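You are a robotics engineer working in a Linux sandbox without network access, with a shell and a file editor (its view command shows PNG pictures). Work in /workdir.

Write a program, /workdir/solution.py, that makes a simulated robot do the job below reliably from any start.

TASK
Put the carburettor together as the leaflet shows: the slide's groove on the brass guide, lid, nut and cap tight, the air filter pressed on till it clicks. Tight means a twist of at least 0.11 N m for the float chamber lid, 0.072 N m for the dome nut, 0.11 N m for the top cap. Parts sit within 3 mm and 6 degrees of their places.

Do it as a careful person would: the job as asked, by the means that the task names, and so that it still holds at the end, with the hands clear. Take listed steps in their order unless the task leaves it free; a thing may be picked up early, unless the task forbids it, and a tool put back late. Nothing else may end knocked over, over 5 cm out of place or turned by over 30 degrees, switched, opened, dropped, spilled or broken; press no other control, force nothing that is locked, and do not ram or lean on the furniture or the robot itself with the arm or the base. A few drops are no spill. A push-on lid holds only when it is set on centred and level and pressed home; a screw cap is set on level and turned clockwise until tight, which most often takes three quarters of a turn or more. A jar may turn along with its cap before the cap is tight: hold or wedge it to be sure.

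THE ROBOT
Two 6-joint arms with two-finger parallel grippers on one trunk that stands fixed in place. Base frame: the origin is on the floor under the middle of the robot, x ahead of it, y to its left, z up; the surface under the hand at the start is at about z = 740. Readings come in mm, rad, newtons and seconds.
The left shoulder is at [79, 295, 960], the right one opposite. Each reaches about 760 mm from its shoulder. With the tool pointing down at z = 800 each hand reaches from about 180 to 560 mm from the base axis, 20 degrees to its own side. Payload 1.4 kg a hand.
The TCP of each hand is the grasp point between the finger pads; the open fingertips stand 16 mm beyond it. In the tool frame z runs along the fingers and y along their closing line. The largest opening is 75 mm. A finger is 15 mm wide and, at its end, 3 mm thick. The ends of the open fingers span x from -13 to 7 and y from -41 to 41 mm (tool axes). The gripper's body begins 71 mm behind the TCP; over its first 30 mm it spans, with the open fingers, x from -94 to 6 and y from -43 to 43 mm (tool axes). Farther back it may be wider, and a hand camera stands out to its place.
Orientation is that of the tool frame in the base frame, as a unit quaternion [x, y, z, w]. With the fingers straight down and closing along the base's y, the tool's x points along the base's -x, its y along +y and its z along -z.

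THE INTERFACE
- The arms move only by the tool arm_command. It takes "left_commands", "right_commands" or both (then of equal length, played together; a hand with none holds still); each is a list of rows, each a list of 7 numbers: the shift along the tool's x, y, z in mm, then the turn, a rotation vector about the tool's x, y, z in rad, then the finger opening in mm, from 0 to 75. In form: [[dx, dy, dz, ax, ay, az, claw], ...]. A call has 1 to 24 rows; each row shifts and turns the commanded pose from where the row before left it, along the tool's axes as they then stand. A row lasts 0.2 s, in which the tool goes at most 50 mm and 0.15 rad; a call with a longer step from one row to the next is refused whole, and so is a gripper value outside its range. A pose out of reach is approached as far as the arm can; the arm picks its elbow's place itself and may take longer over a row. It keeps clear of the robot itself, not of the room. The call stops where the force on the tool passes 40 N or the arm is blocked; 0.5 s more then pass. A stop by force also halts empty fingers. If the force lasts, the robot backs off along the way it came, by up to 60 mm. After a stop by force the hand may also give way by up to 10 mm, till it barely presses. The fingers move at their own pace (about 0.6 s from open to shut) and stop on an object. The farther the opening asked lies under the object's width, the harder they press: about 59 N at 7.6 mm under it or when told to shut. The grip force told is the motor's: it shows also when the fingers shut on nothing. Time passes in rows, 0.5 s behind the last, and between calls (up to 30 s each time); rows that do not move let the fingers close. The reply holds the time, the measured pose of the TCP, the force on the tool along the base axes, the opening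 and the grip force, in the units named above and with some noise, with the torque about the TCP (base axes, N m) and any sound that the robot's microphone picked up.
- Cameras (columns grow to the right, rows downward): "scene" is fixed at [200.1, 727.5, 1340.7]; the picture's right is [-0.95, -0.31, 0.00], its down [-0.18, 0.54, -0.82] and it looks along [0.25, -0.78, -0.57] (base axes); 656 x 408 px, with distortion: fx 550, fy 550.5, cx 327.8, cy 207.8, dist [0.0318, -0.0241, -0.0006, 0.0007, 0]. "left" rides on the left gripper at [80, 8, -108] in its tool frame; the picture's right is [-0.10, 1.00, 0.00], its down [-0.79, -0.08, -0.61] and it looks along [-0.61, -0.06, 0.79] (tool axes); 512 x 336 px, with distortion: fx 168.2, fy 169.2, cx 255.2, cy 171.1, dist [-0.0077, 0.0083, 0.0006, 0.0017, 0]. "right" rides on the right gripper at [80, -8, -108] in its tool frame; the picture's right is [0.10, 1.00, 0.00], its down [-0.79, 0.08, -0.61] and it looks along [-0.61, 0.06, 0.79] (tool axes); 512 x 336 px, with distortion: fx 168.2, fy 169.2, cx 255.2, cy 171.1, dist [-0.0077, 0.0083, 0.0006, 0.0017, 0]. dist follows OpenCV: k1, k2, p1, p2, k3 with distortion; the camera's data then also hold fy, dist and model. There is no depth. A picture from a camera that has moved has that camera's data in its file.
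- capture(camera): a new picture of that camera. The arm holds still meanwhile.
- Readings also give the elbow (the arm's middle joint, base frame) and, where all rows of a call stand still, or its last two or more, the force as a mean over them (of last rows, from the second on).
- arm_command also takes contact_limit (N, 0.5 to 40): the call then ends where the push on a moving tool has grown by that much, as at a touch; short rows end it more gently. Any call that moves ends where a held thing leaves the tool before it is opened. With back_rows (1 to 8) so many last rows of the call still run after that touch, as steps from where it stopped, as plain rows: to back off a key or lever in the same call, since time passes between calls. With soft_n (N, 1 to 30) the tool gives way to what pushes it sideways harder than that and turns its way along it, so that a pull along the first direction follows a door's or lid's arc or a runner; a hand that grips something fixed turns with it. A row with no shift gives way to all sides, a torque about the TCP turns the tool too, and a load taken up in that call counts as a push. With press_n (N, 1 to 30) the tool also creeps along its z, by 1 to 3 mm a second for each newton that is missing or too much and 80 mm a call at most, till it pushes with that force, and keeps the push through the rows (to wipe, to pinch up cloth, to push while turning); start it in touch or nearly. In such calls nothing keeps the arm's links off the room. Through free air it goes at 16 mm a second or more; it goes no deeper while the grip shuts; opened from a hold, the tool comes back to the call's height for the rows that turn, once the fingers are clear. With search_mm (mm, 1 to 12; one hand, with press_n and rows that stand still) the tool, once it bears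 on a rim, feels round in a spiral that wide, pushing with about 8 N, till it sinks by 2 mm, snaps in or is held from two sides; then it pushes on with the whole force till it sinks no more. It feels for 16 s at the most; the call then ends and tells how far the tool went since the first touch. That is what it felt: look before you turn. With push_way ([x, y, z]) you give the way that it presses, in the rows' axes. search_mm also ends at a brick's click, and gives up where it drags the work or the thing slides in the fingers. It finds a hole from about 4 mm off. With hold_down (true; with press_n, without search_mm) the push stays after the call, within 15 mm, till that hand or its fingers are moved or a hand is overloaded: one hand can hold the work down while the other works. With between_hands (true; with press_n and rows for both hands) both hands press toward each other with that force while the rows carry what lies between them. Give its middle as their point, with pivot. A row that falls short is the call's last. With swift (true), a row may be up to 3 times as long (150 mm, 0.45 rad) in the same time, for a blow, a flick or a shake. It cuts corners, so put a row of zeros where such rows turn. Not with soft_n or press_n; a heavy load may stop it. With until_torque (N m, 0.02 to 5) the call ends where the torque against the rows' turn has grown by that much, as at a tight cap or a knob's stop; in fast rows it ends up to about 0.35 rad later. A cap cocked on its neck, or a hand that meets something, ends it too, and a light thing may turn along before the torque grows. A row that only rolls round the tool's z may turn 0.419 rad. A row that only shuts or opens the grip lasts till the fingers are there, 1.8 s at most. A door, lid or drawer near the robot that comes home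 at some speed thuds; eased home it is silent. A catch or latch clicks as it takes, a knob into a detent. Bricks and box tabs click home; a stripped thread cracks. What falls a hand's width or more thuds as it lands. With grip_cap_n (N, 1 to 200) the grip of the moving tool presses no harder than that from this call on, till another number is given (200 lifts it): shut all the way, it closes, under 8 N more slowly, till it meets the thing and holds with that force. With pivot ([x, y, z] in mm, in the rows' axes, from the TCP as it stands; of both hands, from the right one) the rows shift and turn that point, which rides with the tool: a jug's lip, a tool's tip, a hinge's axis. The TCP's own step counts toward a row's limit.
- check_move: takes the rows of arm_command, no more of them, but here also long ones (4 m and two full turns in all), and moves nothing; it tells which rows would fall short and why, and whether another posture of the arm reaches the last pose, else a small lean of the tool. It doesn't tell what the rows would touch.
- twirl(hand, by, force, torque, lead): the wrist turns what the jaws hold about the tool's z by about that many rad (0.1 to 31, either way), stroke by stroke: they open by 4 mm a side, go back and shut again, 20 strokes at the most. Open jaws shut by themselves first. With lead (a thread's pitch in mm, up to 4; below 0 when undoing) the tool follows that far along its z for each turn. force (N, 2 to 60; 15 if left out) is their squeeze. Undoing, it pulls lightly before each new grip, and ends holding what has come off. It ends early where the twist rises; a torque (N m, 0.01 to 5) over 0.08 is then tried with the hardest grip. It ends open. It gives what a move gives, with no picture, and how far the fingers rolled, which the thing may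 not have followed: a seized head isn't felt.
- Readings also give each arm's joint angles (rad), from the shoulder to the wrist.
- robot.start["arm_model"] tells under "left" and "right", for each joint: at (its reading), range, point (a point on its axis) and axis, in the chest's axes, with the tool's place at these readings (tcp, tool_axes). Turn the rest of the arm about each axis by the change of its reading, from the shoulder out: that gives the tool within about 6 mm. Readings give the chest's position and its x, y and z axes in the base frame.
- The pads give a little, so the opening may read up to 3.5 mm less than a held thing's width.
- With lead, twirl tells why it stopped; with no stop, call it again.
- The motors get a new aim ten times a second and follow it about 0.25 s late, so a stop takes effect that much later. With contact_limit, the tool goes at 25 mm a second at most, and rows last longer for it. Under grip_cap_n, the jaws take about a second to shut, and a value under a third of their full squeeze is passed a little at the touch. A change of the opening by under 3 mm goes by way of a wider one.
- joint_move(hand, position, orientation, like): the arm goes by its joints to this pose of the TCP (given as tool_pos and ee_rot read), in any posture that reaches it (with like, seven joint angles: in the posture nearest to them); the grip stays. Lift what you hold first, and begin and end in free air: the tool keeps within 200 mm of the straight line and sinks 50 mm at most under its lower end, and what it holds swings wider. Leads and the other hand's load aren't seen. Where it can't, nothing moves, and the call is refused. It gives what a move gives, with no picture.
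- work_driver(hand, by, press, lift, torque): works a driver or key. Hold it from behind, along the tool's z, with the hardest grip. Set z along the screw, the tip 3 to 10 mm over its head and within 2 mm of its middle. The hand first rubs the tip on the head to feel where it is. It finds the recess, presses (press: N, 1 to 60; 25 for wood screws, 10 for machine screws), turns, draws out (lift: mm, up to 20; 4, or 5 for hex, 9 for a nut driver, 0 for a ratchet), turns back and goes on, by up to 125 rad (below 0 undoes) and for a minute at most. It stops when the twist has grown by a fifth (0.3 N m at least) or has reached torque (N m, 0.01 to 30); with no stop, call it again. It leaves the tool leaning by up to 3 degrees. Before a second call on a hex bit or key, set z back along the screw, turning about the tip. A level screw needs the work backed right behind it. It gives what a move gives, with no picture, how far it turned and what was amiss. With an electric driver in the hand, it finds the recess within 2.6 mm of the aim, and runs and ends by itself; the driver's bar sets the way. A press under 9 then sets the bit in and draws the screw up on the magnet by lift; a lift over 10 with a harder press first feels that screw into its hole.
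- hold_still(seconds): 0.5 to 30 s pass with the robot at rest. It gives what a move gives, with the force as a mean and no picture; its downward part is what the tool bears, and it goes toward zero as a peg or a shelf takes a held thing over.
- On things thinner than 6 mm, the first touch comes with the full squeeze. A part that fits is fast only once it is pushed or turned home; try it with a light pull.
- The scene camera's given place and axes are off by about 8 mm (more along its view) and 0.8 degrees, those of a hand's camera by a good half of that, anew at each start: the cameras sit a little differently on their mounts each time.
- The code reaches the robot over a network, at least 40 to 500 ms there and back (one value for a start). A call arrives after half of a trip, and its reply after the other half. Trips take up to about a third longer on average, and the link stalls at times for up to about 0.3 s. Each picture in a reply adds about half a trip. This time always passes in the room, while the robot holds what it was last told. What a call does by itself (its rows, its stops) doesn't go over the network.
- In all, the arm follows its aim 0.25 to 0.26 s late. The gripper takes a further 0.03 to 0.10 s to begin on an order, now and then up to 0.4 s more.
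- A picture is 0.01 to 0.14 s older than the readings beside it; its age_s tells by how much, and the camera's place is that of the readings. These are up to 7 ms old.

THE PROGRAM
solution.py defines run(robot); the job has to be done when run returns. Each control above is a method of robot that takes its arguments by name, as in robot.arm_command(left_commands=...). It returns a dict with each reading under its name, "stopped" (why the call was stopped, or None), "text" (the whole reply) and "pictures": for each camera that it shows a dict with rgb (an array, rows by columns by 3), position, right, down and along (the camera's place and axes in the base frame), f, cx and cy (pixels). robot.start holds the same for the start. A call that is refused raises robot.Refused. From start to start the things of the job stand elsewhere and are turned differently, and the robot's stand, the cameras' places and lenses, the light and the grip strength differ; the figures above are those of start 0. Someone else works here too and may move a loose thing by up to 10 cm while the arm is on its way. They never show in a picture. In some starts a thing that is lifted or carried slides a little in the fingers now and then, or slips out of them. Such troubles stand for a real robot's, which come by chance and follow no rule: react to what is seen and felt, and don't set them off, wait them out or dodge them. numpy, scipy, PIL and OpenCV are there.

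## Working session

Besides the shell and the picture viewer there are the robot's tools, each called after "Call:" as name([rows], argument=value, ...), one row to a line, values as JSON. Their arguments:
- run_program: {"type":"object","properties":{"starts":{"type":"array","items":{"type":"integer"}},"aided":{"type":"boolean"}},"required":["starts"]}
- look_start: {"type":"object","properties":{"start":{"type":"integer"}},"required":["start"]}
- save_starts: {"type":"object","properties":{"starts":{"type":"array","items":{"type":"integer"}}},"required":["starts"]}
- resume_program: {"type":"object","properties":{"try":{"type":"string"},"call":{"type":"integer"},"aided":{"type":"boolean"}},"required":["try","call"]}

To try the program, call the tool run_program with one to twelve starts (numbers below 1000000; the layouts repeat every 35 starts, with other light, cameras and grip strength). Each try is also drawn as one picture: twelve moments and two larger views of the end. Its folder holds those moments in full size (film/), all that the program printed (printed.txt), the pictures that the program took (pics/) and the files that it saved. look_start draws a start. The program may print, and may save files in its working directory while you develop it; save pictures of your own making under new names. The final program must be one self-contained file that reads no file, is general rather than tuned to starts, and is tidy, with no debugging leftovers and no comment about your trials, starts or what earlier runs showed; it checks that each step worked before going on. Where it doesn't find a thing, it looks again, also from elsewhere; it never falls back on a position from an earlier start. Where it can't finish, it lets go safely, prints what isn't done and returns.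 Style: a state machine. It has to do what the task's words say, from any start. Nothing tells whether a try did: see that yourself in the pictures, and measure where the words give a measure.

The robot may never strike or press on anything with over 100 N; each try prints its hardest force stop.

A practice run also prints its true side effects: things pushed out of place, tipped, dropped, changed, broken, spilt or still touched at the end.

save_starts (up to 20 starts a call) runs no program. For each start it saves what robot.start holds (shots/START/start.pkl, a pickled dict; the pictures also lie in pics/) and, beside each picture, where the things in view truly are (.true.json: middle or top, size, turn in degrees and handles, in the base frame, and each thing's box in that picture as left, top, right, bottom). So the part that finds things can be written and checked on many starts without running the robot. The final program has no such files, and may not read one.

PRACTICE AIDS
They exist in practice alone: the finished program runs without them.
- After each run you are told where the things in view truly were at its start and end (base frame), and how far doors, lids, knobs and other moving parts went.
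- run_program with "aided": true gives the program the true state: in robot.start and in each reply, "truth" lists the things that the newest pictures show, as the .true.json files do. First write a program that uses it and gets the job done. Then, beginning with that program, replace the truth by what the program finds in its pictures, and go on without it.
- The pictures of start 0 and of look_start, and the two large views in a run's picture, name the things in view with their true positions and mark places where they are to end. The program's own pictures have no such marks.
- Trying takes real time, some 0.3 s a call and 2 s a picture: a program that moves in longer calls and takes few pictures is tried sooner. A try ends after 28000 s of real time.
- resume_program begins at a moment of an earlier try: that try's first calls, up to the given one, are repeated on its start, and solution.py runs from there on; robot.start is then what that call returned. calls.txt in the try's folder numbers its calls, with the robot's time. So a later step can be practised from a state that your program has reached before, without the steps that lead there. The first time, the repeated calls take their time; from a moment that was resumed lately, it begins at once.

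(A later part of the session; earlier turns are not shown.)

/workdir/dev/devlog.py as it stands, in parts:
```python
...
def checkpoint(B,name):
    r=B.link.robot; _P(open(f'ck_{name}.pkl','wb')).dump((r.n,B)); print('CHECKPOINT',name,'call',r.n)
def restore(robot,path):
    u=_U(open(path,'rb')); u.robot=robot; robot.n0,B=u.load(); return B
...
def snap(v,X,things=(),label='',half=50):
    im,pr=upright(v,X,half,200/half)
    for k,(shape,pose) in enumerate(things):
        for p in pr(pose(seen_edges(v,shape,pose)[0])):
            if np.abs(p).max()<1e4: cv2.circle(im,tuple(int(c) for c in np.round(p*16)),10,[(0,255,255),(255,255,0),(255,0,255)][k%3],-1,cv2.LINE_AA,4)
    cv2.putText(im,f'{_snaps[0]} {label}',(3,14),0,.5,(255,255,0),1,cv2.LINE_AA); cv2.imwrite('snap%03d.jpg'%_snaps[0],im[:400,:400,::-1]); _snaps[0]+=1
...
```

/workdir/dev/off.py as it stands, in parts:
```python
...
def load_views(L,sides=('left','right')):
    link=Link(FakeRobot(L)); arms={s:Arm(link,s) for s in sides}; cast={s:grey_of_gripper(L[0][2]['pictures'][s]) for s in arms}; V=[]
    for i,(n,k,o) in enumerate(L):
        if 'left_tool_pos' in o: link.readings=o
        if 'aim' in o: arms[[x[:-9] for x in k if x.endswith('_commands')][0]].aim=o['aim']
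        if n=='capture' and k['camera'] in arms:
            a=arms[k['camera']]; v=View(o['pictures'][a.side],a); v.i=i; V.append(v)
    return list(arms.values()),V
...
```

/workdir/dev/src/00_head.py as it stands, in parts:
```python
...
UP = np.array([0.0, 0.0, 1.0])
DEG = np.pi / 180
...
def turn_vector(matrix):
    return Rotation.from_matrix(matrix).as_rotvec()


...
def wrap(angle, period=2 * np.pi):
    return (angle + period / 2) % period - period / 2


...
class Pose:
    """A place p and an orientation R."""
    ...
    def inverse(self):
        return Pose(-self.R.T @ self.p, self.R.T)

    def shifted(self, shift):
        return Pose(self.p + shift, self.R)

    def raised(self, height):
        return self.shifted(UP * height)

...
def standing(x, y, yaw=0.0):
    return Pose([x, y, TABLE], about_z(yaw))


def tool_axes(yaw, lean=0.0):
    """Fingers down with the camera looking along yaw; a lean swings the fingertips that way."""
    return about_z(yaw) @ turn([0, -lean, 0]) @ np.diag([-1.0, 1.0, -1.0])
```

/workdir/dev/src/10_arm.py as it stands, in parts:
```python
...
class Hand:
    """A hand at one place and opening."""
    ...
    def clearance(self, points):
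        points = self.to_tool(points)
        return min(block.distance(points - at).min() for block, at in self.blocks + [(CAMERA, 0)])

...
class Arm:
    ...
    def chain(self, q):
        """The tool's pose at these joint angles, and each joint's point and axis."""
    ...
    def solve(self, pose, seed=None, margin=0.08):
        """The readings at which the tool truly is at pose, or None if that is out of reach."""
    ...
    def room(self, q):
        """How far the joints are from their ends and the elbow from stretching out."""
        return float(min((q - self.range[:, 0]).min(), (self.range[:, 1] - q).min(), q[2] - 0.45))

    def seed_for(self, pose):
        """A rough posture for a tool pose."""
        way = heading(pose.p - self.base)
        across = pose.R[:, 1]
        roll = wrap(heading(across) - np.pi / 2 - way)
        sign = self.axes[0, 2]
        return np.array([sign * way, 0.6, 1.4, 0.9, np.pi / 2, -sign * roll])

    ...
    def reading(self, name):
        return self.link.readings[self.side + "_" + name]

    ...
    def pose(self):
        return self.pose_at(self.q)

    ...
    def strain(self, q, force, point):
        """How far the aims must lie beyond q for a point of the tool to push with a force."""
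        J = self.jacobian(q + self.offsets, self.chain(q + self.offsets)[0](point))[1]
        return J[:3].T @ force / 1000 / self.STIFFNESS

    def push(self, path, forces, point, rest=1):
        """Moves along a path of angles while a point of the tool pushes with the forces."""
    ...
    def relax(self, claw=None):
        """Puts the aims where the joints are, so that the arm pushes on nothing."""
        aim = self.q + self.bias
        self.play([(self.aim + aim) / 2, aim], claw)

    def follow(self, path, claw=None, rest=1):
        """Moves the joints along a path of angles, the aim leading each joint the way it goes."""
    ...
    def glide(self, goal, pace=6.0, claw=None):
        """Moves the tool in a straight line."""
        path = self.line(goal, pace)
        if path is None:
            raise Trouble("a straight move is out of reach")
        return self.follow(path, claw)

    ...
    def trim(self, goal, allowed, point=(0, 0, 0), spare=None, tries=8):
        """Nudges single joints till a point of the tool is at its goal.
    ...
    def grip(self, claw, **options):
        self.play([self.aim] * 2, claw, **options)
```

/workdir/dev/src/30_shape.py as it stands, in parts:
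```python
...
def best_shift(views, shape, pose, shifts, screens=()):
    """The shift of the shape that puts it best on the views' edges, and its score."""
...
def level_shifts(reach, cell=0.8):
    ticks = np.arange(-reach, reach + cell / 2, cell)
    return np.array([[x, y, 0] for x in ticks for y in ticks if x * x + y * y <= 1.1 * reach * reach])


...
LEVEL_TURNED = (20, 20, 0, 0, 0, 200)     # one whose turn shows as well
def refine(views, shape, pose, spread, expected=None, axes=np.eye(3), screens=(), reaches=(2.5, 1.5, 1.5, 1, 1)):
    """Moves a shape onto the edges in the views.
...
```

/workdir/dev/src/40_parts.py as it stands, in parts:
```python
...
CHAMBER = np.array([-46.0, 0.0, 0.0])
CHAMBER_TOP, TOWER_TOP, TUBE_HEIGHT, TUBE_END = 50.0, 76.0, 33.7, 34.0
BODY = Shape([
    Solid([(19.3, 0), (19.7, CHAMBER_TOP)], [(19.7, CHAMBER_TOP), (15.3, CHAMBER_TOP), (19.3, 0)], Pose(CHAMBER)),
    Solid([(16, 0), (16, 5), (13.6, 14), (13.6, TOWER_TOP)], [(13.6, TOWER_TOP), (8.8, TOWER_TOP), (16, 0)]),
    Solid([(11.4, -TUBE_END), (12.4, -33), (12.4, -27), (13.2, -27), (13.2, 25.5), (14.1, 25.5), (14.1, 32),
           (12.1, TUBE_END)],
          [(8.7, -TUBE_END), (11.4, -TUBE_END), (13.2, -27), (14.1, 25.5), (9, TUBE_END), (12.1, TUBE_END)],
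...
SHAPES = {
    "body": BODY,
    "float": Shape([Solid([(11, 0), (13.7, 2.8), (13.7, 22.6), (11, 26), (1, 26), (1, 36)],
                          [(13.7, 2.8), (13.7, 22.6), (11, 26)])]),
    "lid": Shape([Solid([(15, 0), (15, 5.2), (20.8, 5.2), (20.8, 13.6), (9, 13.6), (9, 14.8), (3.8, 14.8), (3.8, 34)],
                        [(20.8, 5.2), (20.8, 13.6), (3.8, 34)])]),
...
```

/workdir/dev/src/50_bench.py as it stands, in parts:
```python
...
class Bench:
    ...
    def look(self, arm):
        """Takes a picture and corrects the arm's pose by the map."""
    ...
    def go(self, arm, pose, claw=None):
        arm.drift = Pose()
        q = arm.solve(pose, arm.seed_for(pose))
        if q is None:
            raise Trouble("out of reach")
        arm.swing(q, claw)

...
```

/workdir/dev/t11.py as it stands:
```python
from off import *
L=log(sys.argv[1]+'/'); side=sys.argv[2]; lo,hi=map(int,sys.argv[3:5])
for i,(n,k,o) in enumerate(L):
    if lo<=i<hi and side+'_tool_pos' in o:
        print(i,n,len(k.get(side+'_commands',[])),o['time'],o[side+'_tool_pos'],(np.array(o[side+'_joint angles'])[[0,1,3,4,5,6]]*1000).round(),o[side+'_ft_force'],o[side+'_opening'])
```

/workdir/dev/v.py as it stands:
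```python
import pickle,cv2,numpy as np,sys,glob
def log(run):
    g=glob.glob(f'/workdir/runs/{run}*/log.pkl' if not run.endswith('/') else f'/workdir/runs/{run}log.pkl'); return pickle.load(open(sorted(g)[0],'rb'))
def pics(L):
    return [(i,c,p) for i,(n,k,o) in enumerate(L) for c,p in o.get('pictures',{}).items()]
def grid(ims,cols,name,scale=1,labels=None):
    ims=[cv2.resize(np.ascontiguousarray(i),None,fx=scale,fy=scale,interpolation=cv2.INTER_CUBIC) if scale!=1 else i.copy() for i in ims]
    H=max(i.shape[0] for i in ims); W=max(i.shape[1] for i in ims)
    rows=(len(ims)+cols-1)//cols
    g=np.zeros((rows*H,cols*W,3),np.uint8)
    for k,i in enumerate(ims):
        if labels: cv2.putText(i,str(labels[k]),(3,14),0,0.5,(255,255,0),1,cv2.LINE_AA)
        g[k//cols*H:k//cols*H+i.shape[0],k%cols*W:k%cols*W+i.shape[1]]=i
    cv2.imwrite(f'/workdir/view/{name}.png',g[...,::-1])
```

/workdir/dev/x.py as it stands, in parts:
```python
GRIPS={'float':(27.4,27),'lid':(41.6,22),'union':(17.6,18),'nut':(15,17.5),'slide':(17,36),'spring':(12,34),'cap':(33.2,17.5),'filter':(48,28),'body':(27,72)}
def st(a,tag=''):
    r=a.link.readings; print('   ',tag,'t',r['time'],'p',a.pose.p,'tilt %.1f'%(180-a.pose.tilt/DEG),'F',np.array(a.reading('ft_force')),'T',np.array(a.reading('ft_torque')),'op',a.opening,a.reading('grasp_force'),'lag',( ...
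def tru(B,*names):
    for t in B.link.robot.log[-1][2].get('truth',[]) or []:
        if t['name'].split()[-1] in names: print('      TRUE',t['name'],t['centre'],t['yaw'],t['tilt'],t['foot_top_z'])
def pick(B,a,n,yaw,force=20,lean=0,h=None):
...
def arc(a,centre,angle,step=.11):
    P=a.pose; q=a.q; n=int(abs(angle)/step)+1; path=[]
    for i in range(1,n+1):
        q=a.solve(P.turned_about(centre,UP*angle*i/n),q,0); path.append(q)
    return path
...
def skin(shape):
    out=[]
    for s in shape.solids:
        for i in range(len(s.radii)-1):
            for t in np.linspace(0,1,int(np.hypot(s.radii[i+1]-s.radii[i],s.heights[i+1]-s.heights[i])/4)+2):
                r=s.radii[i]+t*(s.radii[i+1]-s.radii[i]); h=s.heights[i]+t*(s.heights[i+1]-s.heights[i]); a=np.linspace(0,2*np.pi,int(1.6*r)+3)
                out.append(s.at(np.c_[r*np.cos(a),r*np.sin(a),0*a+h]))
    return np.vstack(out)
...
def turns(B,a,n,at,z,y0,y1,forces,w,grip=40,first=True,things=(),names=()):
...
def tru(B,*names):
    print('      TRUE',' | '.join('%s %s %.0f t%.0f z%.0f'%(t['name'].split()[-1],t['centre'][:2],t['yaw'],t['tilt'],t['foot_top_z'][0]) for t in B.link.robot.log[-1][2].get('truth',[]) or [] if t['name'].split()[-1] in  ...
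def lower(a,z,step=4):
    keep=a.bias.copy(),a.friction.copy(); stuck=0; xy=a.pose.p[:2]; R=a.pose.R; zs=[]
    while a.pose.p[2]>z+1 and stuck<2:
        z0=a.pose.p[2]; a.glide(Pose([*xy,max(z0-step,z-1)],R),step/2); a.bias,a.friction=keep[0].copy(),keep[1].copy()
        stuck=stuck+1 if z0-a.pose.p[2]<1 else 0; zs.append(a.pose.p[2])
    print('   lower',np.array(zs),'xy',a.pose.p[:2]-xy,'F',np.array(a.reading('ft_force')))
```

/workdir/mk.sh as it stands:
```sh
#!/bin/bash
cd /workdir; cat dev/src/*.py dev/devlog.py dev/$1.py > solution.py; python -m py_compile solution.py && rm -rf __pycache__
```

View /workdir/view/a.png

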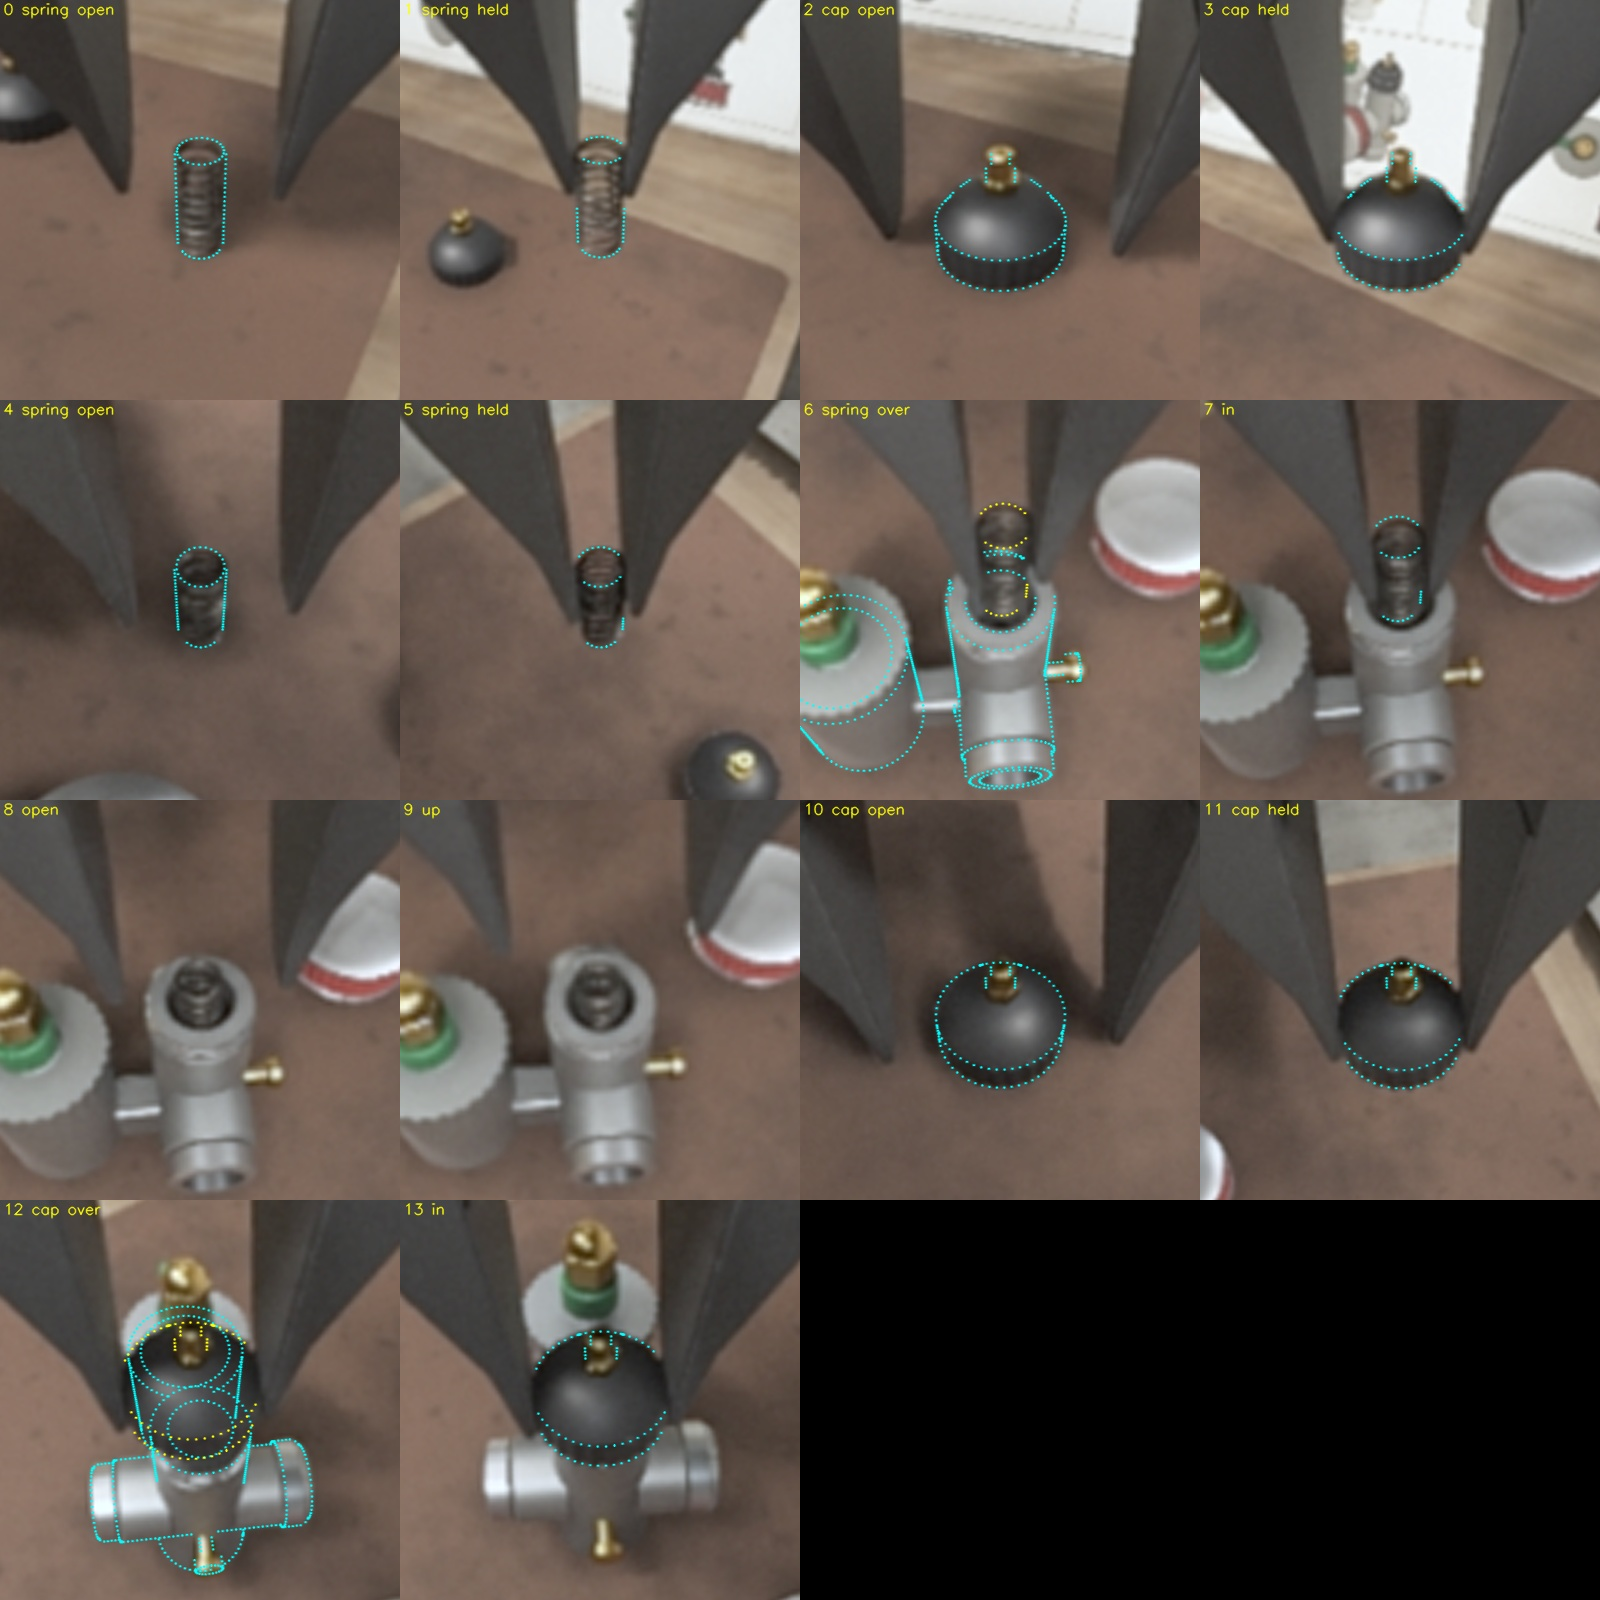

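```bash
cd /workdir/dev; python t11.py 026_start0 left 76 88; python - <<'E'
from off import *
L=log('026_start0/'); print(L[82][2]['text'][:1500])
E
```

```text
76 arm_command 4 909.8 [418.0, 100.1, 856.0] [ 518.  840. 1140. 1208. 1576.  -58.] [10.5, -6.9, 0.1] 12.2
77 arm_command 4 911.1 [417.0, 100.5, 856.2] [ 517.  840. 1141. 1213. 1576.  -52.] [9.4, -6.8, -0.8] 12.2
78 arm_command 7 913.1 [416.9, 100.3, 856.3] [ 517.  840. 1141. 1213. 1574.  -45.] [8.2, -4.8, -0.2] 12.2
79 arm_command 4 914.6 [414.5, 101.4, 849.9] [ 518.  840. 1166. 1192. 1576.  -45.] [2.3, -1.3, 3.7] 12.2
80 arm_command 5 916.2 [416.7, 100.2, 849.3] [ 518.  843. 1162. 1187. 1576.  -44.] [-8.6, 5.7, 0.2] 12.2
81 arm_command 5 917.7 [417.6, 99.5, 848.0] [ 517.  846. 1161. 1182. 1576.  -44.] [-10.0, 4.5, -0.1] 12.2
82 arm_command 5 919.3 [414.9, 101.2, 845.4] [ 517.  845. 1178. 1176. 1576.  -44.] [-1.8, 1.1, 2.9] 12.2
83 arm_command 5 920.9 [416.6, 100.5, 845.0] [ 517.  846. 1173. 1171. 1576.  -42.] [-9.4, 4.8, 1.0] 12.2
84 arm_command 5 922.4 [417.8, 99.9, 844.8] [ 517.  846. 1173. 1166. 1574.  -49.] [-9.0, 3.6, 0.7] 12.2
86 arm_command 2 923.8 [417.3, 99.9, 844.9] [ 518.  843. 1176. 1166. 1578.  -49.] [-0.8, 0.0, -1.4] 12.2
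87 arm_command 2 924.9 [417.2, 100.0, 845.0] [ 518.  843. 1176. 1166. 1578.  -49.] [-1.6, 0.1, -0.9] 36.1
time: 919.3
left_tool_pos: [414.9, 101.2, 845.4]
left_ee_rot: [0.276, 0.961, 0.01, -0.026]
left_ft_force: [-1.8, 1.1, 2.9]
left_ft_torque: [0.14, 0.05, -0.11]
left_opening: 12.2
left_grasp_force: 12.5
left_joint angles: [0.517, 0.845, 0.0, 1.178, 1.176, 1.576, -0.044]
left_elbow: [249.1, 193.1, 1135.1]
right_tool_pos: [221.0, -299.8, 982.3]
right_ee_rot: [-0.034, 0.999, 0.001, 0.017]
right_ft_force: [2.5, 0.6, 0.6]
right_ft_torque: [-0.07, -0.11, -0.08]
right_opening: 59.7
right_grasp_force: 0.0
right_joint angles: [0.012, -0.29, 0.0, 2.058, 1.339, 1.567, -0.056]
right_elbow: [4.1, -301.0, 1213.0]
left joints allow a turn about the tool's z of: [2.094, -2.094]
chest position: [0.0, -0.1, 960.1]
chest axes: [[1.0, 0.0, 0.0], [0.0, 1.0, 0.0], [0.0, 0.0, 1.0]]
```

```bash
cd /workdir
cd dev; cat > e13.py <<'E'
exec(open('/workdir/dev/x.py').read())
def main(robot):
    B=restore(robot,'/workdir/runs/026_start0/ck_capin.pkl'); L,R=B.arms
    th=[(SHAPES['lid'],Pose(CHAMBER+[0,0,45])),(SHAPES['cap'],Pose([0,0,71]))]
    for k in range(14):
        y=B.places['body'].yaw
        turns(B,L,'cap',np.array([0,0,73.]),73+17.5-min(k*.4,3),60*DEG,-60*DEG,[14],33,things=th,names=['spring'],first=k==0)
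        if abs(wrap(B.places['body'].yaw-y))>10*DEG: break
    checkpoint(B,'cap')
E
../mk.sh e13
```

```text
(no output)
```

Call:
resume_program(try="026_start0", call=503, aided=true)

```text
start 0: the program ran to its end; ended at 1142 s after 80 calls; force stops 0; side effects: none; picture: runs/027_start0/film.png
truly, at the start (base frame, mm): carburettor body middle [416.0, 129.0, 778.0], turned 180.0 degrees; brass float middle [384.0, -61.0, 758.0], turned 13.0 degrees; fuel union middle [295.0, 170.0, 745.0], turned 158.0 degrees; throttle slide middle [287.0, -36.0, 757.0], turned 119.0 degrees; slide spring middle [496.0, -111.0, 755.0], turned -169.0 degrees; float chamber lid middle [266.0, 62.0, 757.0], turned 159.0 degrees; dome nut middle [509.0, 177.0, 748.0], turned 75.0 degrees; top cap middle [523.0, -29.0, 754.0], turned -26.0 degrees; air filter middle [431.0, 10.0, 754.0], turned -180.0 degrees; sprocket middle [525.0, 390.0, 761.0], turned -70.0 degrees; wheel hub middle [525.0, 555.0, 768.0], turned -90.0 degrees
truly, at the end (base frame, mm): carburettor body middle [424.0, 63.0, 778.0], turned 119.0 degrees; fuel union middle [444.0, 36.0, 807.0], turned 128.0 degrees; float chamber lid middle [440.0, 42.0, 802.0], turned 175.0 degrees; dome nut middle [440.0, 42.0, 822.0], turned -49.0 degrees; top cap middle [418.0, 82.0, 825.0], turned 24.0 degrees; air filter middle [424.0, 2.0, 754.0], turned -169.0 degrees; carburettor leaflet middle [753.0, 73.0, 873.0], turned -86.0 degrees; sprocket middle [525.0, 390.0, 761.0], turned -70.0 degrees
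F 14 z 831.1 op 32.3 lag beyond strain [  9. -22.  -3.  -6.  10. -23.]
  body 285 sh 0.34 [419.97  93.54 740.  ] yaw -120.9
      TRUE body [427.0, 109.0] -120 t0 z740 | cap [414.0, 94.0] 20 t0 z813
  miss [-0.49 -0.34 -0.17] op 32.3 F 14 z 831.0 op 32.3 lag beyond strain [  8. -24.   0.  -6.   2. -19.]
  body 280 sh 0.38 [420.02  93.52 740.  ] yaw -121.0
      TRUE body [427.0, 109.0] -121 t0 z740 | cap [414.0, 94.0] -100 t0 z812
  miss [-0.55  0.23 -0.26] op 32.7 F 14 z 831.9 op 32.3 lag beyond strain [ 12. -23.  -3.  -5.  -2. -18.]
  body 279 sh 0.38 [420.01  93.34 740.  ] yaw -121.3
      TRUE body [427.0, 109.0] -121 t0 z740 | cap [414.0, 94.0] 140 t0 z812
  miss [ 0.59 -0.06  0.33] op 32.7 F 14 z 829.6 op 32.7 lag beyond strain [  9. -22.  -4.  -4.  -8. -21.]
  body 275 sh 0.37 [419.85  93.57 740.  ] yaw -121.6
      TRUE body [427.0, 109.0] -121 t0 z740 | cap [413.0, 94.0] 20 t0 z812
  miss [-0.25 -0.17 -0.22] op 32.3 F 14 z 831.1 op 32.3 lag beyond strain [ 12. -24.  -2.  -7.  -6. -20.]
  body 279 sh 0.38 [419.84  93.43 740.  ] yaw -121.9
      TRUE body [427.0, 109.0] -121 t0 z740 | cap [414.0, 94.0] -100 t0 z811
  miss [-0.29 -0.2  -0.71] op 32.3 F 14 z 829.8 op 32.3 lag beyond strain [  8. -24.  -2.  -4.  -7. -23.]
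  body 283 sh 0.39 [419.87  93.45 740.  ] yaw -121.8
      TRUE body [427.0, 109.0] -121 t0 z740 | cap [413.0, 94.0] 141 t0 z811
  miss [-0.54 -0.71 -0.75] op 32.7 F 14 z 830.2 op 32.7 lag beyond strain [ 10. -24.  -5.  -4.  -9. -22.]
  body 278 sh 0.37 [419.76  93.48 740.  ] yaw -121.9
      TRUE body [427.0, 109.0] -121 t0 z740 | cap [413.0, 94.0] 21 t0 z811
  miss [0.8  0.04 1.3 ] op 32.7 F 14 z 827.2 op 32.3 lag beyond strain [  9. -28.  -0.  -7.  -8. -24.]
  body 285 sh 0.37 [419.54  93.65 740.  ] yaw -122.3
      TRUE body [427.0, 109.0] -122 t0 z740 | cap [413.0, 94.0] -98 t0 z810
  miss [-0.71 -0.48  1.01] op 32.7 F 14 z 828.7 op 32.7 lag beyond strain [  9. -25.  -7.  -2.  -7. -26.]
  body 288 sh 0.39 [418.94  91.72 740.  ] yaw -131.0
      TRUE body [429.0, 105.0] -130 t0 z740 | cap [413.0, 92.0] 143 t0 z810
  miss [0.28 0.4  0.51] op 33.1 F 14 z 827.9 op 33.1 lag beyond strain [ 10. -29.   4.   8.  15. -27.]
  body 277 sh 0.20 [422.68  85.03 740.  ] yaw 132.9
      TRUE body [424.0, 63.0] 119 t0 z740 | cap [418.0, 82.0] 24 t0 z810
CHECKPOINT cap call 583
calls 583 pics 10 real 201 s cpu 6
```

```bash
cd /workdir; grep -v "^  body" runs/027_start0/printed.txt | head -c 1500
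```

```text
F 14 z 831.1 op 32.3 lag beyond strain [  9. -22.  -3.  -6.  10. -23.]
      TRUE body [427.0, 109.0] -120 t0 z740 | cap [414.0, 94.0] 20 t0 z813
  miss [-0.49 -0.34 -0.17] op 32.3 F 14 z 831.0 op 32.3 lag beyond strain [  8. -24.   0.  -6.   2. -19.]
      TRUE body [427.0, 109.0] -121 t0 z740 | cap [414.0, 94.0] -100 t0 z812
  miss [-0.55  0.23 -0.26] op 32.7 F 14 z 831.9 op 32.3 lag beyond strain [ 12. -23.  -3.  -5.  -2. -18.]
      TRUE body [427.0, 109.0] -121 t0 z740 | cap [414.0, 94.0] 140 t0 z812
  miss [ 0.59 -0.06  0.33] op 32.7 F 14 z 829.6 op 32.7 lag beyond strain [  9. -22.  -4.  -4.  -8. -21.]
      TRUE body [427.0, 109.0] -121 t0 z740 | cap [413.0, 94.0] 20 t0 z812
  miss [-0.25 -0.17 -0.22] op 32.3 F 14 z 831.1 op 32.3 lag beyond strain [ 12. -24.  -2.  -7.  -6. -20.]
      TRUE body [427.0, 109.0] -121 t0 z740 | cap [414.0, 94.0] -100 t0 z811
  miss [-0.29 -0.2  -0.71] op 32.3 F 14 z 829.8 op 32.3 lag beyond strain [  8. -24.  -2.  -4.  -7. -23.]
      TRUE body [427.0, 109.0] -121 t0 z740 | cap [413.0, 94.0] 141 t0 z811
  miss [-0.54 -0.71 -0.75] op 32.7 F 14 z 830.2 op 32.7 lag beyond strain [ 10. -24.  -5.  -4.  -9. -22.]
      TRUE body [427.0, 109.0] -121 t0 z740 | cap [413.0, 94.0] 21 t0 z811
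  miss [0.8  0.04 1.3 ] op 32.7 F 14 z 827.2 op 32.3 lag beyond strain [  9. -28.  -0.  -7.  -8. -24.]
      TRUE body [427.0, 109.0] -122 t0 z740 | cap [413.0, 94.0] -98 t0 z810
  miss [-0.71 -0.48  1.01] op 32.7 F 14 z 828.7 op 32.7 lag beyond strain [  9. -25
```

```bash
cd /workdir/dev; cat >> x.py <<'E'
def find_body(B,a,guess,screens=()):
    v=B.look(a); P,s=best_shift([v],BODY,guess,level_shifts(12,1.2)); P,sh=refine([v],BODY,P,LEVEL_TURNED,screens=[(s,P@p) for s,p in screens]); B.places['body']=P; print('body',P.p,P.yaw/DEG,sh); snap(v,P.p+UP*50,[(BODY,P)],'body')
def lag6(a): return (a.aim-a.motors)[5]*1000
E
cat > e14.py <<'E'
exec(open('/workdir/dev/x.py').read())
def main(robot):
    B=restore(robot,'/workdir/runs/027_start0/ck_cap.pkl'); L,R=B.arms; a=L
    th=[(SHAPES['lid'],Pose(CHAMBER+[0,0,45])),(SHAPES['cap'],Pose([0,0,70]))]
    find_body(B,L,standing(424,81,119*DEG),th)
    c=B.places['body'].p; S=Pose(c+UP*87.5,tool_axes(75*DEG))
    a.follow(arc(a,c,135*DEG,.125)); print('free ccw',lag6(a)); a.follow(arc(a,c,-15*DEG,.05)); print('free cw',lag6(a))
    a.trim(S,(1,1,1.5,1.5,1.5,8),tries=3); a.relax(); a.grip(0,grip_cap_n=55)
    for F in(4,14,20,26,32):
        q=a.q; pt=a.pose.inverse()(B.places['body'].p+UP*73); f=-UP*F; c=a.pose(pt)
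        path=[q]*3+arc(a,c,-25*DEG,.08); a.push(path,[f/3,2*f/3]+[f]*(len(path)-2),pt,rest=0)
        print('F',F,'lag beyond strain',((a.aim-a.q-a.strain(a.q,f,pt))*1000).round(),a.reading('ft_force'),a.reading('ft_torque'),a.pose.p,end=' ')
        robot.hold_still(seconds=1); B.link.readings=robot.log[-1][2]; print('later',((a.aim-a.q-a.strain(a.q,f,pt))*1000).round()[5]); a.relax(); B.look(a); tru(B,'body','cap')
E
../mk.sh e14
```

```text
(no output)
```

Call:
resume_program(try="027_start0", call=583, aided=true)

```text
start 0: the program ran to its end; ended at 1183 s after 28 calls; force stops 0; side effects: cb top is still touched; picture: runs/028_start0/film.png
truly, at the start (base frame, mm): carburettor body middle [416.0, 129.0, 778.0], turned 180.0 degrees; brass float middle [384.0, -61.0, 758.0], turned 13.0 degrees; fuel union middle [295.0, 170.0, 745.0], turned 158.0 degrees; throttle slide middle [287.0, -36.0, 757.0], turned 119.0 degrees; slide spring middle [496.0, -111.0, 755.0], turned -169.0 degrees; float chamber lid middle [266.0, 62.0, 757.0], turned 159.0 degrees; dome nut middle [509.0, 177.0, 748.0], turned 75.0 degrees; top cap middle [523.0, -29.0, 754.0], turned -26.0 degrees; air filter middle [431.0, 10.0, 754.0], turned -180.0 degrees; sprocket middle [525.0, 390.0, 761.0], turned -70.0 degrees; wheel hub middle [525.0, 555.0, 768.0], turned -90.0 degrees
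truly, at the end (base frame, mm): carburettor body middle [415.0, 90.0, 778.0], turned 9.0 degrees; fuel union middle [383.0, 81.0, 807.0], turned 18.0 degrees; float chamber lid middle [390.0, 83.0, 802.0], turned 65.0 degrees; dome nut middle [390.0, 83.0, 822.0], turned -159.0 degrees; top cap middle [436.0, 90.0, 825.0], turned -93.0 degrees; air filter middle [420.0, -5.0, 754.0], turned -158.0 degrees; carburettor leaflet middle [753.0, 73.0, 873.0], turned -86.0 degrees; sprocket middle [525.0, 390.0, 761.0], turned -70.0 degrees
body [424.25  82.07 740.  ] 118.59771085960188 0.41182883452766056
free ccw 21.129843809265083
free cw -12.278139480181416
F 4 lag beyond strain [ 13.  24. -39.  29.  15. -30.] [-8.5, 4.9, 2.5] [0.0, 0.06, 0.14] [426.89  84.85 827.8 ] later -16.0
      TRUE body [417.0, 63.0] 95 t0 z740 | cap [419.0, 84.0] 0 t0 z810
F 14 lag beyond strain [ 20.  15. -24.  16.   5. -33.] [-7.8, 6.5, 13.2] [-0.18, -0.23, 0.25] [429.65  88.01 828.7 ] later -19.0
      TRUE body [412.0, 70.0] 71 t0 z740 | cap [422.0, 87.0] -24 t0 z810
F 20 lag beyond strain [ 23.   9. -15.  13.   4. -37.] [-4.9, 6.0, 20.1] [-0.41, -0.11, 0.32] [434.64  90.15 828.25] later -23.0
      TRUE body [411.0, 77.0] 50 t0 z740 | cap [427.0, 90.0] -47 t0 z810
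F 26 lag beyond strain [ 23.   8. -24.   9.   2. -46.] [-1.6, 2.7, 25.4] [-0.41, 0.08, 0.38] [437.29  89.79 827.99] later -34.0
      TRUE body [412.0, 84.0] 32 t0 z740 | cap [431.0, 91.0] -70 t0 z810
F 32 lag beyond strain [ 22. -27. -13.   6.  -2. -50.] [3.8, -0.1, 27.3] [-0.25, 0.31, 0.35] [440.65  89.28 826.49] later -34.0
      TRUE body [415.0, 90.0] 9 t0 z740 | cap [436.0, 90.0] -93 t0 z810
calls 611 pics 6 real 67 s cpu 2
```

```bash
cd /workdir/dev; cat > e14.py <<'E'
exec(open('/workdir/dev/x.py').read())
def main(robot):
    B=restore(robot,'/workdir/runs/027_start0/ck_cap.pkl'); L,R=B.arms; a=L
    th=[(SHAPES['lid'],Pose(CHAMBER+[0,0,45])),(SHAPES['cap'],Pose([0,0,70]))]
    find_body(B,L,standing(424,81,119*DEG),th)
    c=B.places['body'].p; S=Pose(c+UP*87.5,tool_axes(35*DEG))
    a.follow(arc(a,c,120*DEG,.125)); print('free ccw',lag6(a)); a.follow(arc(a,c,-25*DEG,.08),rest=0); print('free cw',lag6(a),a.reading('ft_torque'))
    a.trim(S,(1,1,1.5,1.5,1.5,8),tries=3); a.relax(); a.grip(0,grip_cap_n=55)
    pt=a.pose.inverse()(B.places['body']([-20,0,73])); ax=a.pose.inverse()(B.places['body']([-15,0,73]))
    for F in(10,14,20,26,30):
        q=a.q; f=-UP*F; c=a.pose(ax)
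        path=[q]*3+arc(a,c,-25*DEG,.08); a.push(path,[f/3,2*f/3]+[f]*(len(path)-2),pt,rest=0)
        print('F',F,'lag beyond strain',((a.aim-a.q-a.strain(a.q,f,pt))*1000).round(),a.reading('ft_force'),a.reading('ft_torque'),a.pose.p,'%.1f'%(180-a.pose.tilt/DEG),end=' ')
        robot.hold_still(seconds=1); B.link.readings=robot.log[-1][2]; print('later',((a.aim-a.q-a.strain(a.q,f,pt))*1000).round()); a.relax(); B.look(a); tru(B,'body','cap')
E
../mk.sh e14
```

```text
(no output)
```

Call:
resume_program(try="027_start0", call=583, aided=true)

```text
start 0: the program ran to its end; ended at 1182 s after 27 calls; force stops 0; side effects: cb top is still touched; picture: runs/029_start0/film.png
truly, at the start (base frame, mm): carburettor body middle [416.0, 129.0, 778.0], turned 180.0 degrees; brass float middle [384.0, -61.0, 758.0], turned 13.0 degrees; fuel union middle [295.0, 170.0, 745.0], turned 158.0 degrees; throttle slide middle [287.0, -36.0, 757.0], turned 119.0 degrees; slide spring middle [496.0, -111.0, 755.0], turned -169.0 degrees; float chamber lid middle [266.0, 62.0, 757.0], turned 159.0 degrees; dome nut middle [509.0, 177.0, 748.0], turned 75.0 degrees; top cap middle [523.0, -29.0, 754.0], turned -26.0 degrees; air filter middle [431.0, 10.0, 754.0], turned -180.0 degrees; sprocket middle [525.0, 390.0, 761.0], turned -70.0 degrees; wheel hub middle [525.0, 555.0, 768.0], turned -90.0 degrees
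truly, at the end (base frame, mm): carburettor body middle [429.0, 83.0, 778.0], turned 9.0 degrees; fuel union middle [397.0, 74.0, 807.0], turned 18.0 degrees; float chamber lid middle [404.0, 75.0, 802.0], turned 65.0 degrees; dome nut middle [404.0, 75.0, 822.0], turned -158.0 degrees; top cap middle [449.0, 82.0, 825.0], turned -92.0 degrees; air filter middle [421.0, -2.0, 754.0], turned -164.0 degrees; carburettor leaflet middle [753.0, 73.0, 873.0], turned -86.0 degrees; sprocket middle [525.0, 390.0, 761.0], turned -70.0 degrees
body [424.39  81.89 740.  ] 118.72122329756426 0.4167261546346655
free ccw 25.507125960403833
free cw -24.86644078886058 [0.07, -0.16, 0.03]
F 10 lag beyond strain [ 16.  19. -25.  21.  -1. -30.] [-9.0, 5.2, 9.2] [-0.16, -0.09, 0.21] [432.89  86.97 828.52] 0.1 later [ 14.  19. -25.  23.  -1. -21.]
      TRUE body [426.0, 65.0] 95 t0 z740 | cap [428.0, 86.0] 0 t0 z810
F 14 lag beyond strain [ 15.  17. -22.  18.  -2. -37.] [-9.1, 5.4, 11.6] [-0.33, -0.16, 0.27] [441.46  87.36 829.53] 0.2 later [ 15.  17. -23.  19.  -2. -27.]
      TRUE body [427.0, 68.0] 76 t0 z740 | cap [436.0, 87.0] -23 t0 z810
F 20 lag beyond strain [ 19.  18. -26.  19.  -3. -46.] [-5.7, 4.4, 20.6] [-0.36, 0.19, 0.34] [447.13  88.96 828.96] 1.1 later [ 17.  18. -26.  19.  -1. -30.]
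      TRUE body [426.0, 73.0] 55 t0 z740 | cap [441.0, 88.0] -47 t0 z810
F 26 lag beyond strain [ 19. -20.  -5.   2.   2. -50.] [5.6, -1.7, 23.6] [-0.33, 0.26, 0.33] [452.    87.38 828.47] 1.5 later [ 18. -15. -16.   8.   4. -36.]
      TRUE body [427.0, 79.0] 32 t0 z740 | cap [446.0, 86.0] -70 t0 z810
F 30 lag beyond strain [ 19. -24. -17.  11.   4. -50.] [3.5, -0.7, 25.6] [-0.31, 0.11, 0.29] [453.66  84.1  826.63] 1.1 later [ 18. -26. -14.   8.   6. -37.]
      TRUE body [429.0, 83.0] 9 t0 z740 | cap [449.0, 82.0] -92 t0 z810
calls 610 pics 6 real 88 s cpu 2
```

```bash
cd /workdir
cd dev; cat > t12.py <<'E'
from off import *
arms,V=load_views(log('007_start0/')[:1]); L,R=arms
print(L.range.T); t,pts,ax=L.chain(L.zero); print(t.inverse()(pts)); print(L.points, L.axes)
def ok(a,P):
    q=a.solve(P,a.seed_for(P),-9); return -9 if q is None else a.room(q)
for lean in(-40,):
  for x in(330,360,390,420,450):
    print('x',x)
    for y in(-80,-40,0,40,80):
        row=[]
        for yaw in range(0,81,10):
            B=standing(x,y,yaw*DEG); ty=(yaw-90)*DEG
            push=min(ok(R,Pose(B([0,d,36]),tool_axes(ty,lean*DEG))) for d in(-80,-45))
            br=ok(L,Pose(B([0,32,38]),tool_axes(ty,30*DEG)))
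            row.append('%4.2f/%4.2f'%(max(push,0),max(br,0)))
        print('  %4d'%y,' '.join(row))
E
python t12.py
```

```text
[[-2.58 -1.54  0.03 -1.54  0.03 -2.06]
 [ 3.02  2.06  3.05  1.54  3.11  2.06]]
[[ 263.51   69.04   55.38]
 [ 243.99   64.82   14.45]
 [ 201.62   56.99 -246.01]
 [ -44.13    0.52 -240.3 ]
 [ -82.46   -8.84 -166.36]
 [ -44.02    0.04 -131.  ]]
[[  60.   299.9  919.2]
 [  79.5  295.3  960.1]
 [ 121.8  285.4 1220.5]
 [ 367.3  227.9 1214.4]
 [ 405.6  218.9 1140.4]
 [ 367.2  228.2 1105.1]] [[ 0.    0.   -1.  ]
 [ 0.23  0.97  0.  ]
 [ 0.23  0.97  0.  ]
 [ 0.23  0.97  0.  ]
 [ 0.97 -0.23 -0.  ]
 [-0.   -0.01  1.  ]]
x 330
   -80 0.32/1.20 0.56/1.15 0.76/1.11 0.64/1.09 0.44/1.09 0.23/1.11 0.01/1.15 0.00/1.20 0.00/1.13
   -40 0.14/1.08 0.39/1.01 0.62/0.96 0.71/0.94 0.48/0.93 0.25/0.94 0.00/0.98 0.00/1.03 0.00/1.10
     0 0.00/0.96 0.24/0.89 0.47/0.84 0.69/0.80 0.51/0.79 0.25/0.80 0.00/0.82 0.00/0.87 0.00/0.93
    40 0.00/0.86 0.10/0.78 0.34/0.73 0.57/0.69 0.54/0.67 0.23/0.66 0.00/0.68 0.00/0.72 0.00/0.77
    80 0.00/0.78 0.00/0.70 0.23/0.64 0.46/0.59 0.55/0.56 0.18/0.55 0.00/0.56 0.00/0.58 0.00/0.63
x 360
   -80 0.34/1.18 0.57/1.26 0.77/1.22 0.54/1.19 0.31/1.18 0.07/1.19 0.00/1.23 0.00/1.23 0.00/1.15
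   -40 0.17/1.15 0.42/1.12 0.64/1.07 0.60/1.04 0.35/1.02 0.07/1.03 0.00/1.06 0.00/1.11 0.00/1.17
     0 0.03/1.08 0.27/1.00 0.51/0.95 0.66/0.91 0.38/0.89 0.04/0.89 0.00/0.91 0.00/0.95 0.00/1.00
    40 0.00/0.98 0.14/0.90 0.39/0.84 0.61/0.80 0.39/0.77 0.00/0.76 0.00/0.77 0.00/0.80 0.00/0.85
    80 0.00/0.91 0.03/0.83 0.27/0.76 0.51/0.70 0.38/0.67 0.00/0.65 0.00/0.65 0.00/0.68 0.00/0.72
x 390
   -80 0.35/1.13 0.58/1.21 0.67/1.27 0.42/1.30 0.16/1.28 0.00/1.29 0.00/1.28 0.00/1.23 0.00/1.15
   -40 0.20/1.13 0.44/1.21 0.66/1.19 0.48/1.15 0.19/1.13 0.00/1.13 0.00/1.15 0.00/1.20 0.00/1.19
     0 0.06/1.11 0.31/1.13 0.54/1.06 0.53/1.02 0.20/0.99 0.00/0.99 0.00/1.00 0.00/1.04 0.00/1.09
    40 0.00/1.06 0.19/1.03 0.42/0.96 0.56/0.91 0.19/0.88 0.00/0.87 0.00/0.87 0.00/0.90 0.00/0.94
    80 0.00/0.95 0.08/0.96 0.32/0.88 0.55/0.82 0.00/0.78 0.00/0.76 0.00/0.76 0.00/0.78 0.00/0.81
x 420
   -80 0.36/0.98 0.59/1.07 0.56/1.14 0.28/1.18 0.00/1.20 0.00/1.20 0.00/1.17 0.00/1.12 0.00/1.05
   -40 0.22/1.09 0.46/1.19 0.64/1.27 0.34/1.27 0.00/1.24 0.00/1.24 0.00/1.26 0.00/1.30 0.00/1.22
     0 0.09/1.10 0.34/1.16 0.57/1.19 0.38/1.14 0.00/1.11 0.00/1.10 0.00/1.11 0.00/1.14 0.00/1.19
    40 0.00/1.02 0.22/1.13 0.46/1.09 0.40/1.04 0.00/1.00 0.00/0.98 0.00/0.98 0.00/1.00 0.00/1.05
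    80 0.00/0.92 0.12/1.10 0.35/1.02 0.36/0.95 0.00/0.91 0.00/0.88 0.00/0.87 0.00/0.89 0.00/0.92
x 450
   -80 0.37/0.80 0.60/0.91 0.44/0.99 0.07/1.04 0.00/1.07 0.00/1.07 0.00/1.05 0.00/1.00 0.00/0.92
   -40 0.24/0.96 0.48/1.06 0.51/1.14 0.12/1.20 0.00/1.23 0.00/1.24 0.00/1.23 0.00/1.19 0.00/1.13
     0 0.12/1.01 0.36/1.15 0.57/1.22 0.09/1.28 0.00/1.24 0.00/1.22 0.00/1.23 0.00/1.26 0.00/1.26
    40 0.01/0.98 0.25/1.12 0.49/1.19 0.00/1.17 0.00/1.13 0.00/1.10 0.00/1.10 0.00/1.12 0.00/1.16
    80 0.00/0.89 0.15/1.09 0.39/1.16 0.00/1.09 0.00/1.04 0.00/1.01 0.00/1.00 0.00/1.01 0.00/1.03
```

```bash
cd /workdir/dev; cat > e15.py <<'E'
exec(open('/workdir/dev/x.py').read())
def main(robot):
    B=restore(robot,'/workdir/runs/027_start0/ck_cap.pkl'); L,R=B.arms; a=L
    th=[(SHAPES['lid'],Pose(CHAMBER+[0,0,45])),(SHAPES['cap'],Pose([0,0,70]))]
    find_body(B,L,standing(424,81,119*DEG),th)
    c=B.places['body'].p; S=Pose(c+UP*87.5,tool_axes(35*DEG))
    a.follow(arc(a,c,95*DEG,.125)); a.trim(S,(1,1,1.5,1.5,1.5,8),tries=3); a.relax(); a.grip(0,grip_cap_n=55)
    HB=a.pose.inverse()@B.places['body']
    a.glide(a.pose.raised(45),6); st(a,'lifted'); B.look(a); tru(B,'body')
    G=standing(375,85,25*DEG)@HB.inverse(); a.glide(G.raised(45),10); a.glide(G.raised(6),6); lower(a,G.p[2]-2); a.relax(); a.grip(55); a.glide(a.pose.raised(40),10)
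    find_body(B,L,standing(375,85,25*DEG),th); tru(B,'body','filter')
    B.go(L,Pose([330,200,900],tool_axes(-65*DEG,20*DEG)))
    B.places['filter']=standing(429,3); GRIPS['filter']=(48,22)
    for n in('cap','spring','slide','nut'): B.places.pop(n,0)
    H=pick(B,R,'filter',20*DEG,force=50,lean=50*DEG); print(H.p,turn_vector(H.R))
    B.H=H; B.go(R,Pose([410,-50,880],tool_axes(-20*DEG,0))); checkpoint(B,'filterheld')
    P=B.places['body']; T=tool_axes(P.yaw-np.pi/2,30*DEG); G=Pose(P([0,26,TUBE_HEIGHT])-T@[-2,0,4],T)
    pts=np.vstack([P(skin(BODY))]+[(P@p)(skin(s)) for s,p in th]); print('clear',Hand(G,42).clearance(pts))
    B.go(L,G.shifted(-T[:,2]*70),42); L.glide(G.shifted(-T[:,2]*25),8); find_body(B,L,P,th); P=B.places['body']; G=Pose(P([0,26,TUBE_HEIGHT])-T@[-2,0,4],T)
    L.glide(G,5); L.trim(G,(1,1,1.5,1.5,1.5,2),tries=4); L.relax(); L.grip(0,grip_cap_n=55); st(L,'braced'); find_body(B,L,P,th); tru(B,'body')
    checkpoint(B,'braced')
E
../mk.sh e15
```

```text
(no output)
```

Call:
resume_program(try="027_start0", call=583, aided=true)

```text
start 0: the program ran to its end; ended at 1224 s after 40 calls; force stops 0; side effects: cb body is still touched; cb top is still touched; cb filter is still touched; picture: runs/030_start0/film.png
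truly, at the start (base frame, mm): carburettor body middle [416.0, 129.0, 778.0], turned 180.0 degrees; brass float middle [384.0, -61.0, 758.0], turned 13.0 degrees; fuel union middle [295.0, 170.0, 745.0], turned 158.0 degrees; throttle slide middle [287.0, -36.0, 757.0], turned 119.0 degrees; slide spring middle [496.0, -111.0, 755.0], turned -169.0 degrees; float chamber lid middle [266.0, 62.0, 757.0], turned 159.0 degrees; dome nut middle [509.0, 177.0, 748.0], turned 75.0 degrees; top cap middle [523.0, -29.0, 754.0], turned -26.0 degrees; air filter middle [431.0, 10.0, 754.0], turned -180.0 degrees; sprocket middle [525.0, 390.0, 761.0], turned -70.0 degrees; wheel hub middle [525.0, 555.0, 768.0], turned -90.0 degrees
truly, at the end (base frame, mm): carburettor body middle [348.0, 81.0, 778.0], turned 25.0 degrees; fuel union middle [320.0, 63.0, 807.0], turned 34.0 degrees; float chamber lid middle [326.0, 67.0, 802.0], turned 81.0 degrees; dome nut middle [326.0, 67.0, 822.0], turned -143.0 degrees; top cap middle [368.0, 86.0, 825.0], turned -70.0 degrees; air filter middle [400.0, -46.0, 875.0], turned 145.0 degrees; sprocket middle [525.0, 390.0, 761.0], turned -70.0 degrees; carburettor leaflet middle [753.0, 73.0, 873.0], turned -86.0 degrees
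body [424.49  81.73 740.  ] 118.33245240033901 0.4166445952420122
    lifted t 1154.4 p [421.02  85.11 859.11] tilt 0.7 F [-0.9  0.9 -6.8] T [-0.07  0.04  0.02] op 32.3 58.8 lag [  4. -58. -45.  34.   7.   8.]
      TRUE body [420.0, 64.0] 119 t2 z772
   lower [828.3 828.3] xy [ 0.05 -0.12] F [ 3.  -0.7  5.8]
body [373.59  85.71 740.  ] 24.863294419259432 0.43505880231914823
      TRUE body [347.0, 81.0] 25 t0 z740 | filter [424.0, 0.0] -170 t0 z740
pick filter 56 [ 1.81 -3.02  0.  ] 0.83
    at t 1197.1 p [430.8   -0.56 762.13] tilt 50.4 F [0.5 0.4 4.3] T [-0.09  0.1   0.15] op 71.4 0.1 lag [ -8.  28.  10. -26.  20.  13.]
  down 28 [1.51 0.72 0.  ] 0.36 in tool [15.89  0.37 15.52]
    shut t 1199.1 p [430.86  -1.04 761.68] tilt 50.4 F [-1.5  0.3  4.9] T [-0.18  0.18  0.08] op 47.1 46.8 lag [ -7.  27.   9. -25.  20.  11.]
  shut 30 0.31 [18.26 -0.24 12.09]
  up 103 0.35 [-1.21 -0.06  0.   -0.   -0.   -0.  ]
    up t 1203.5 p [427.79  -4.31 860.98] tilt 49.7 F [-1.4 -0.4 -5.1] T [ 0.14 -0.13  0.08] op 47.1 46.4 lag [ -0. -25. -27.  27.  22.  13.]
[17.05 -0.06 12.09] [ 0.37 -2.24 -0.2 ]
CHECKPOINT filterheld call 616
clear -0.6665471943447532
body [373.88  85.52 740.  ] 25.551760672161496 0.4803059125841647
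    braced t 1223.8 p [362.4  111.88 776.84] tilt 30.0 F [-1.6  1.1 -0.6] T [-0.04 -0.09 -0.01] op 27.4 58.9 lag [ -1. -10. -10.  18.   3.   1.]
body [374.53  85.58 740.  ] 24.97422726683178 0.5719608792171325
      TRUE body [348.0, 81.0] 25 t0 z740
CHECKPOINT braced call 623
calls 623 pics 9 real 94 s cpu 3
```

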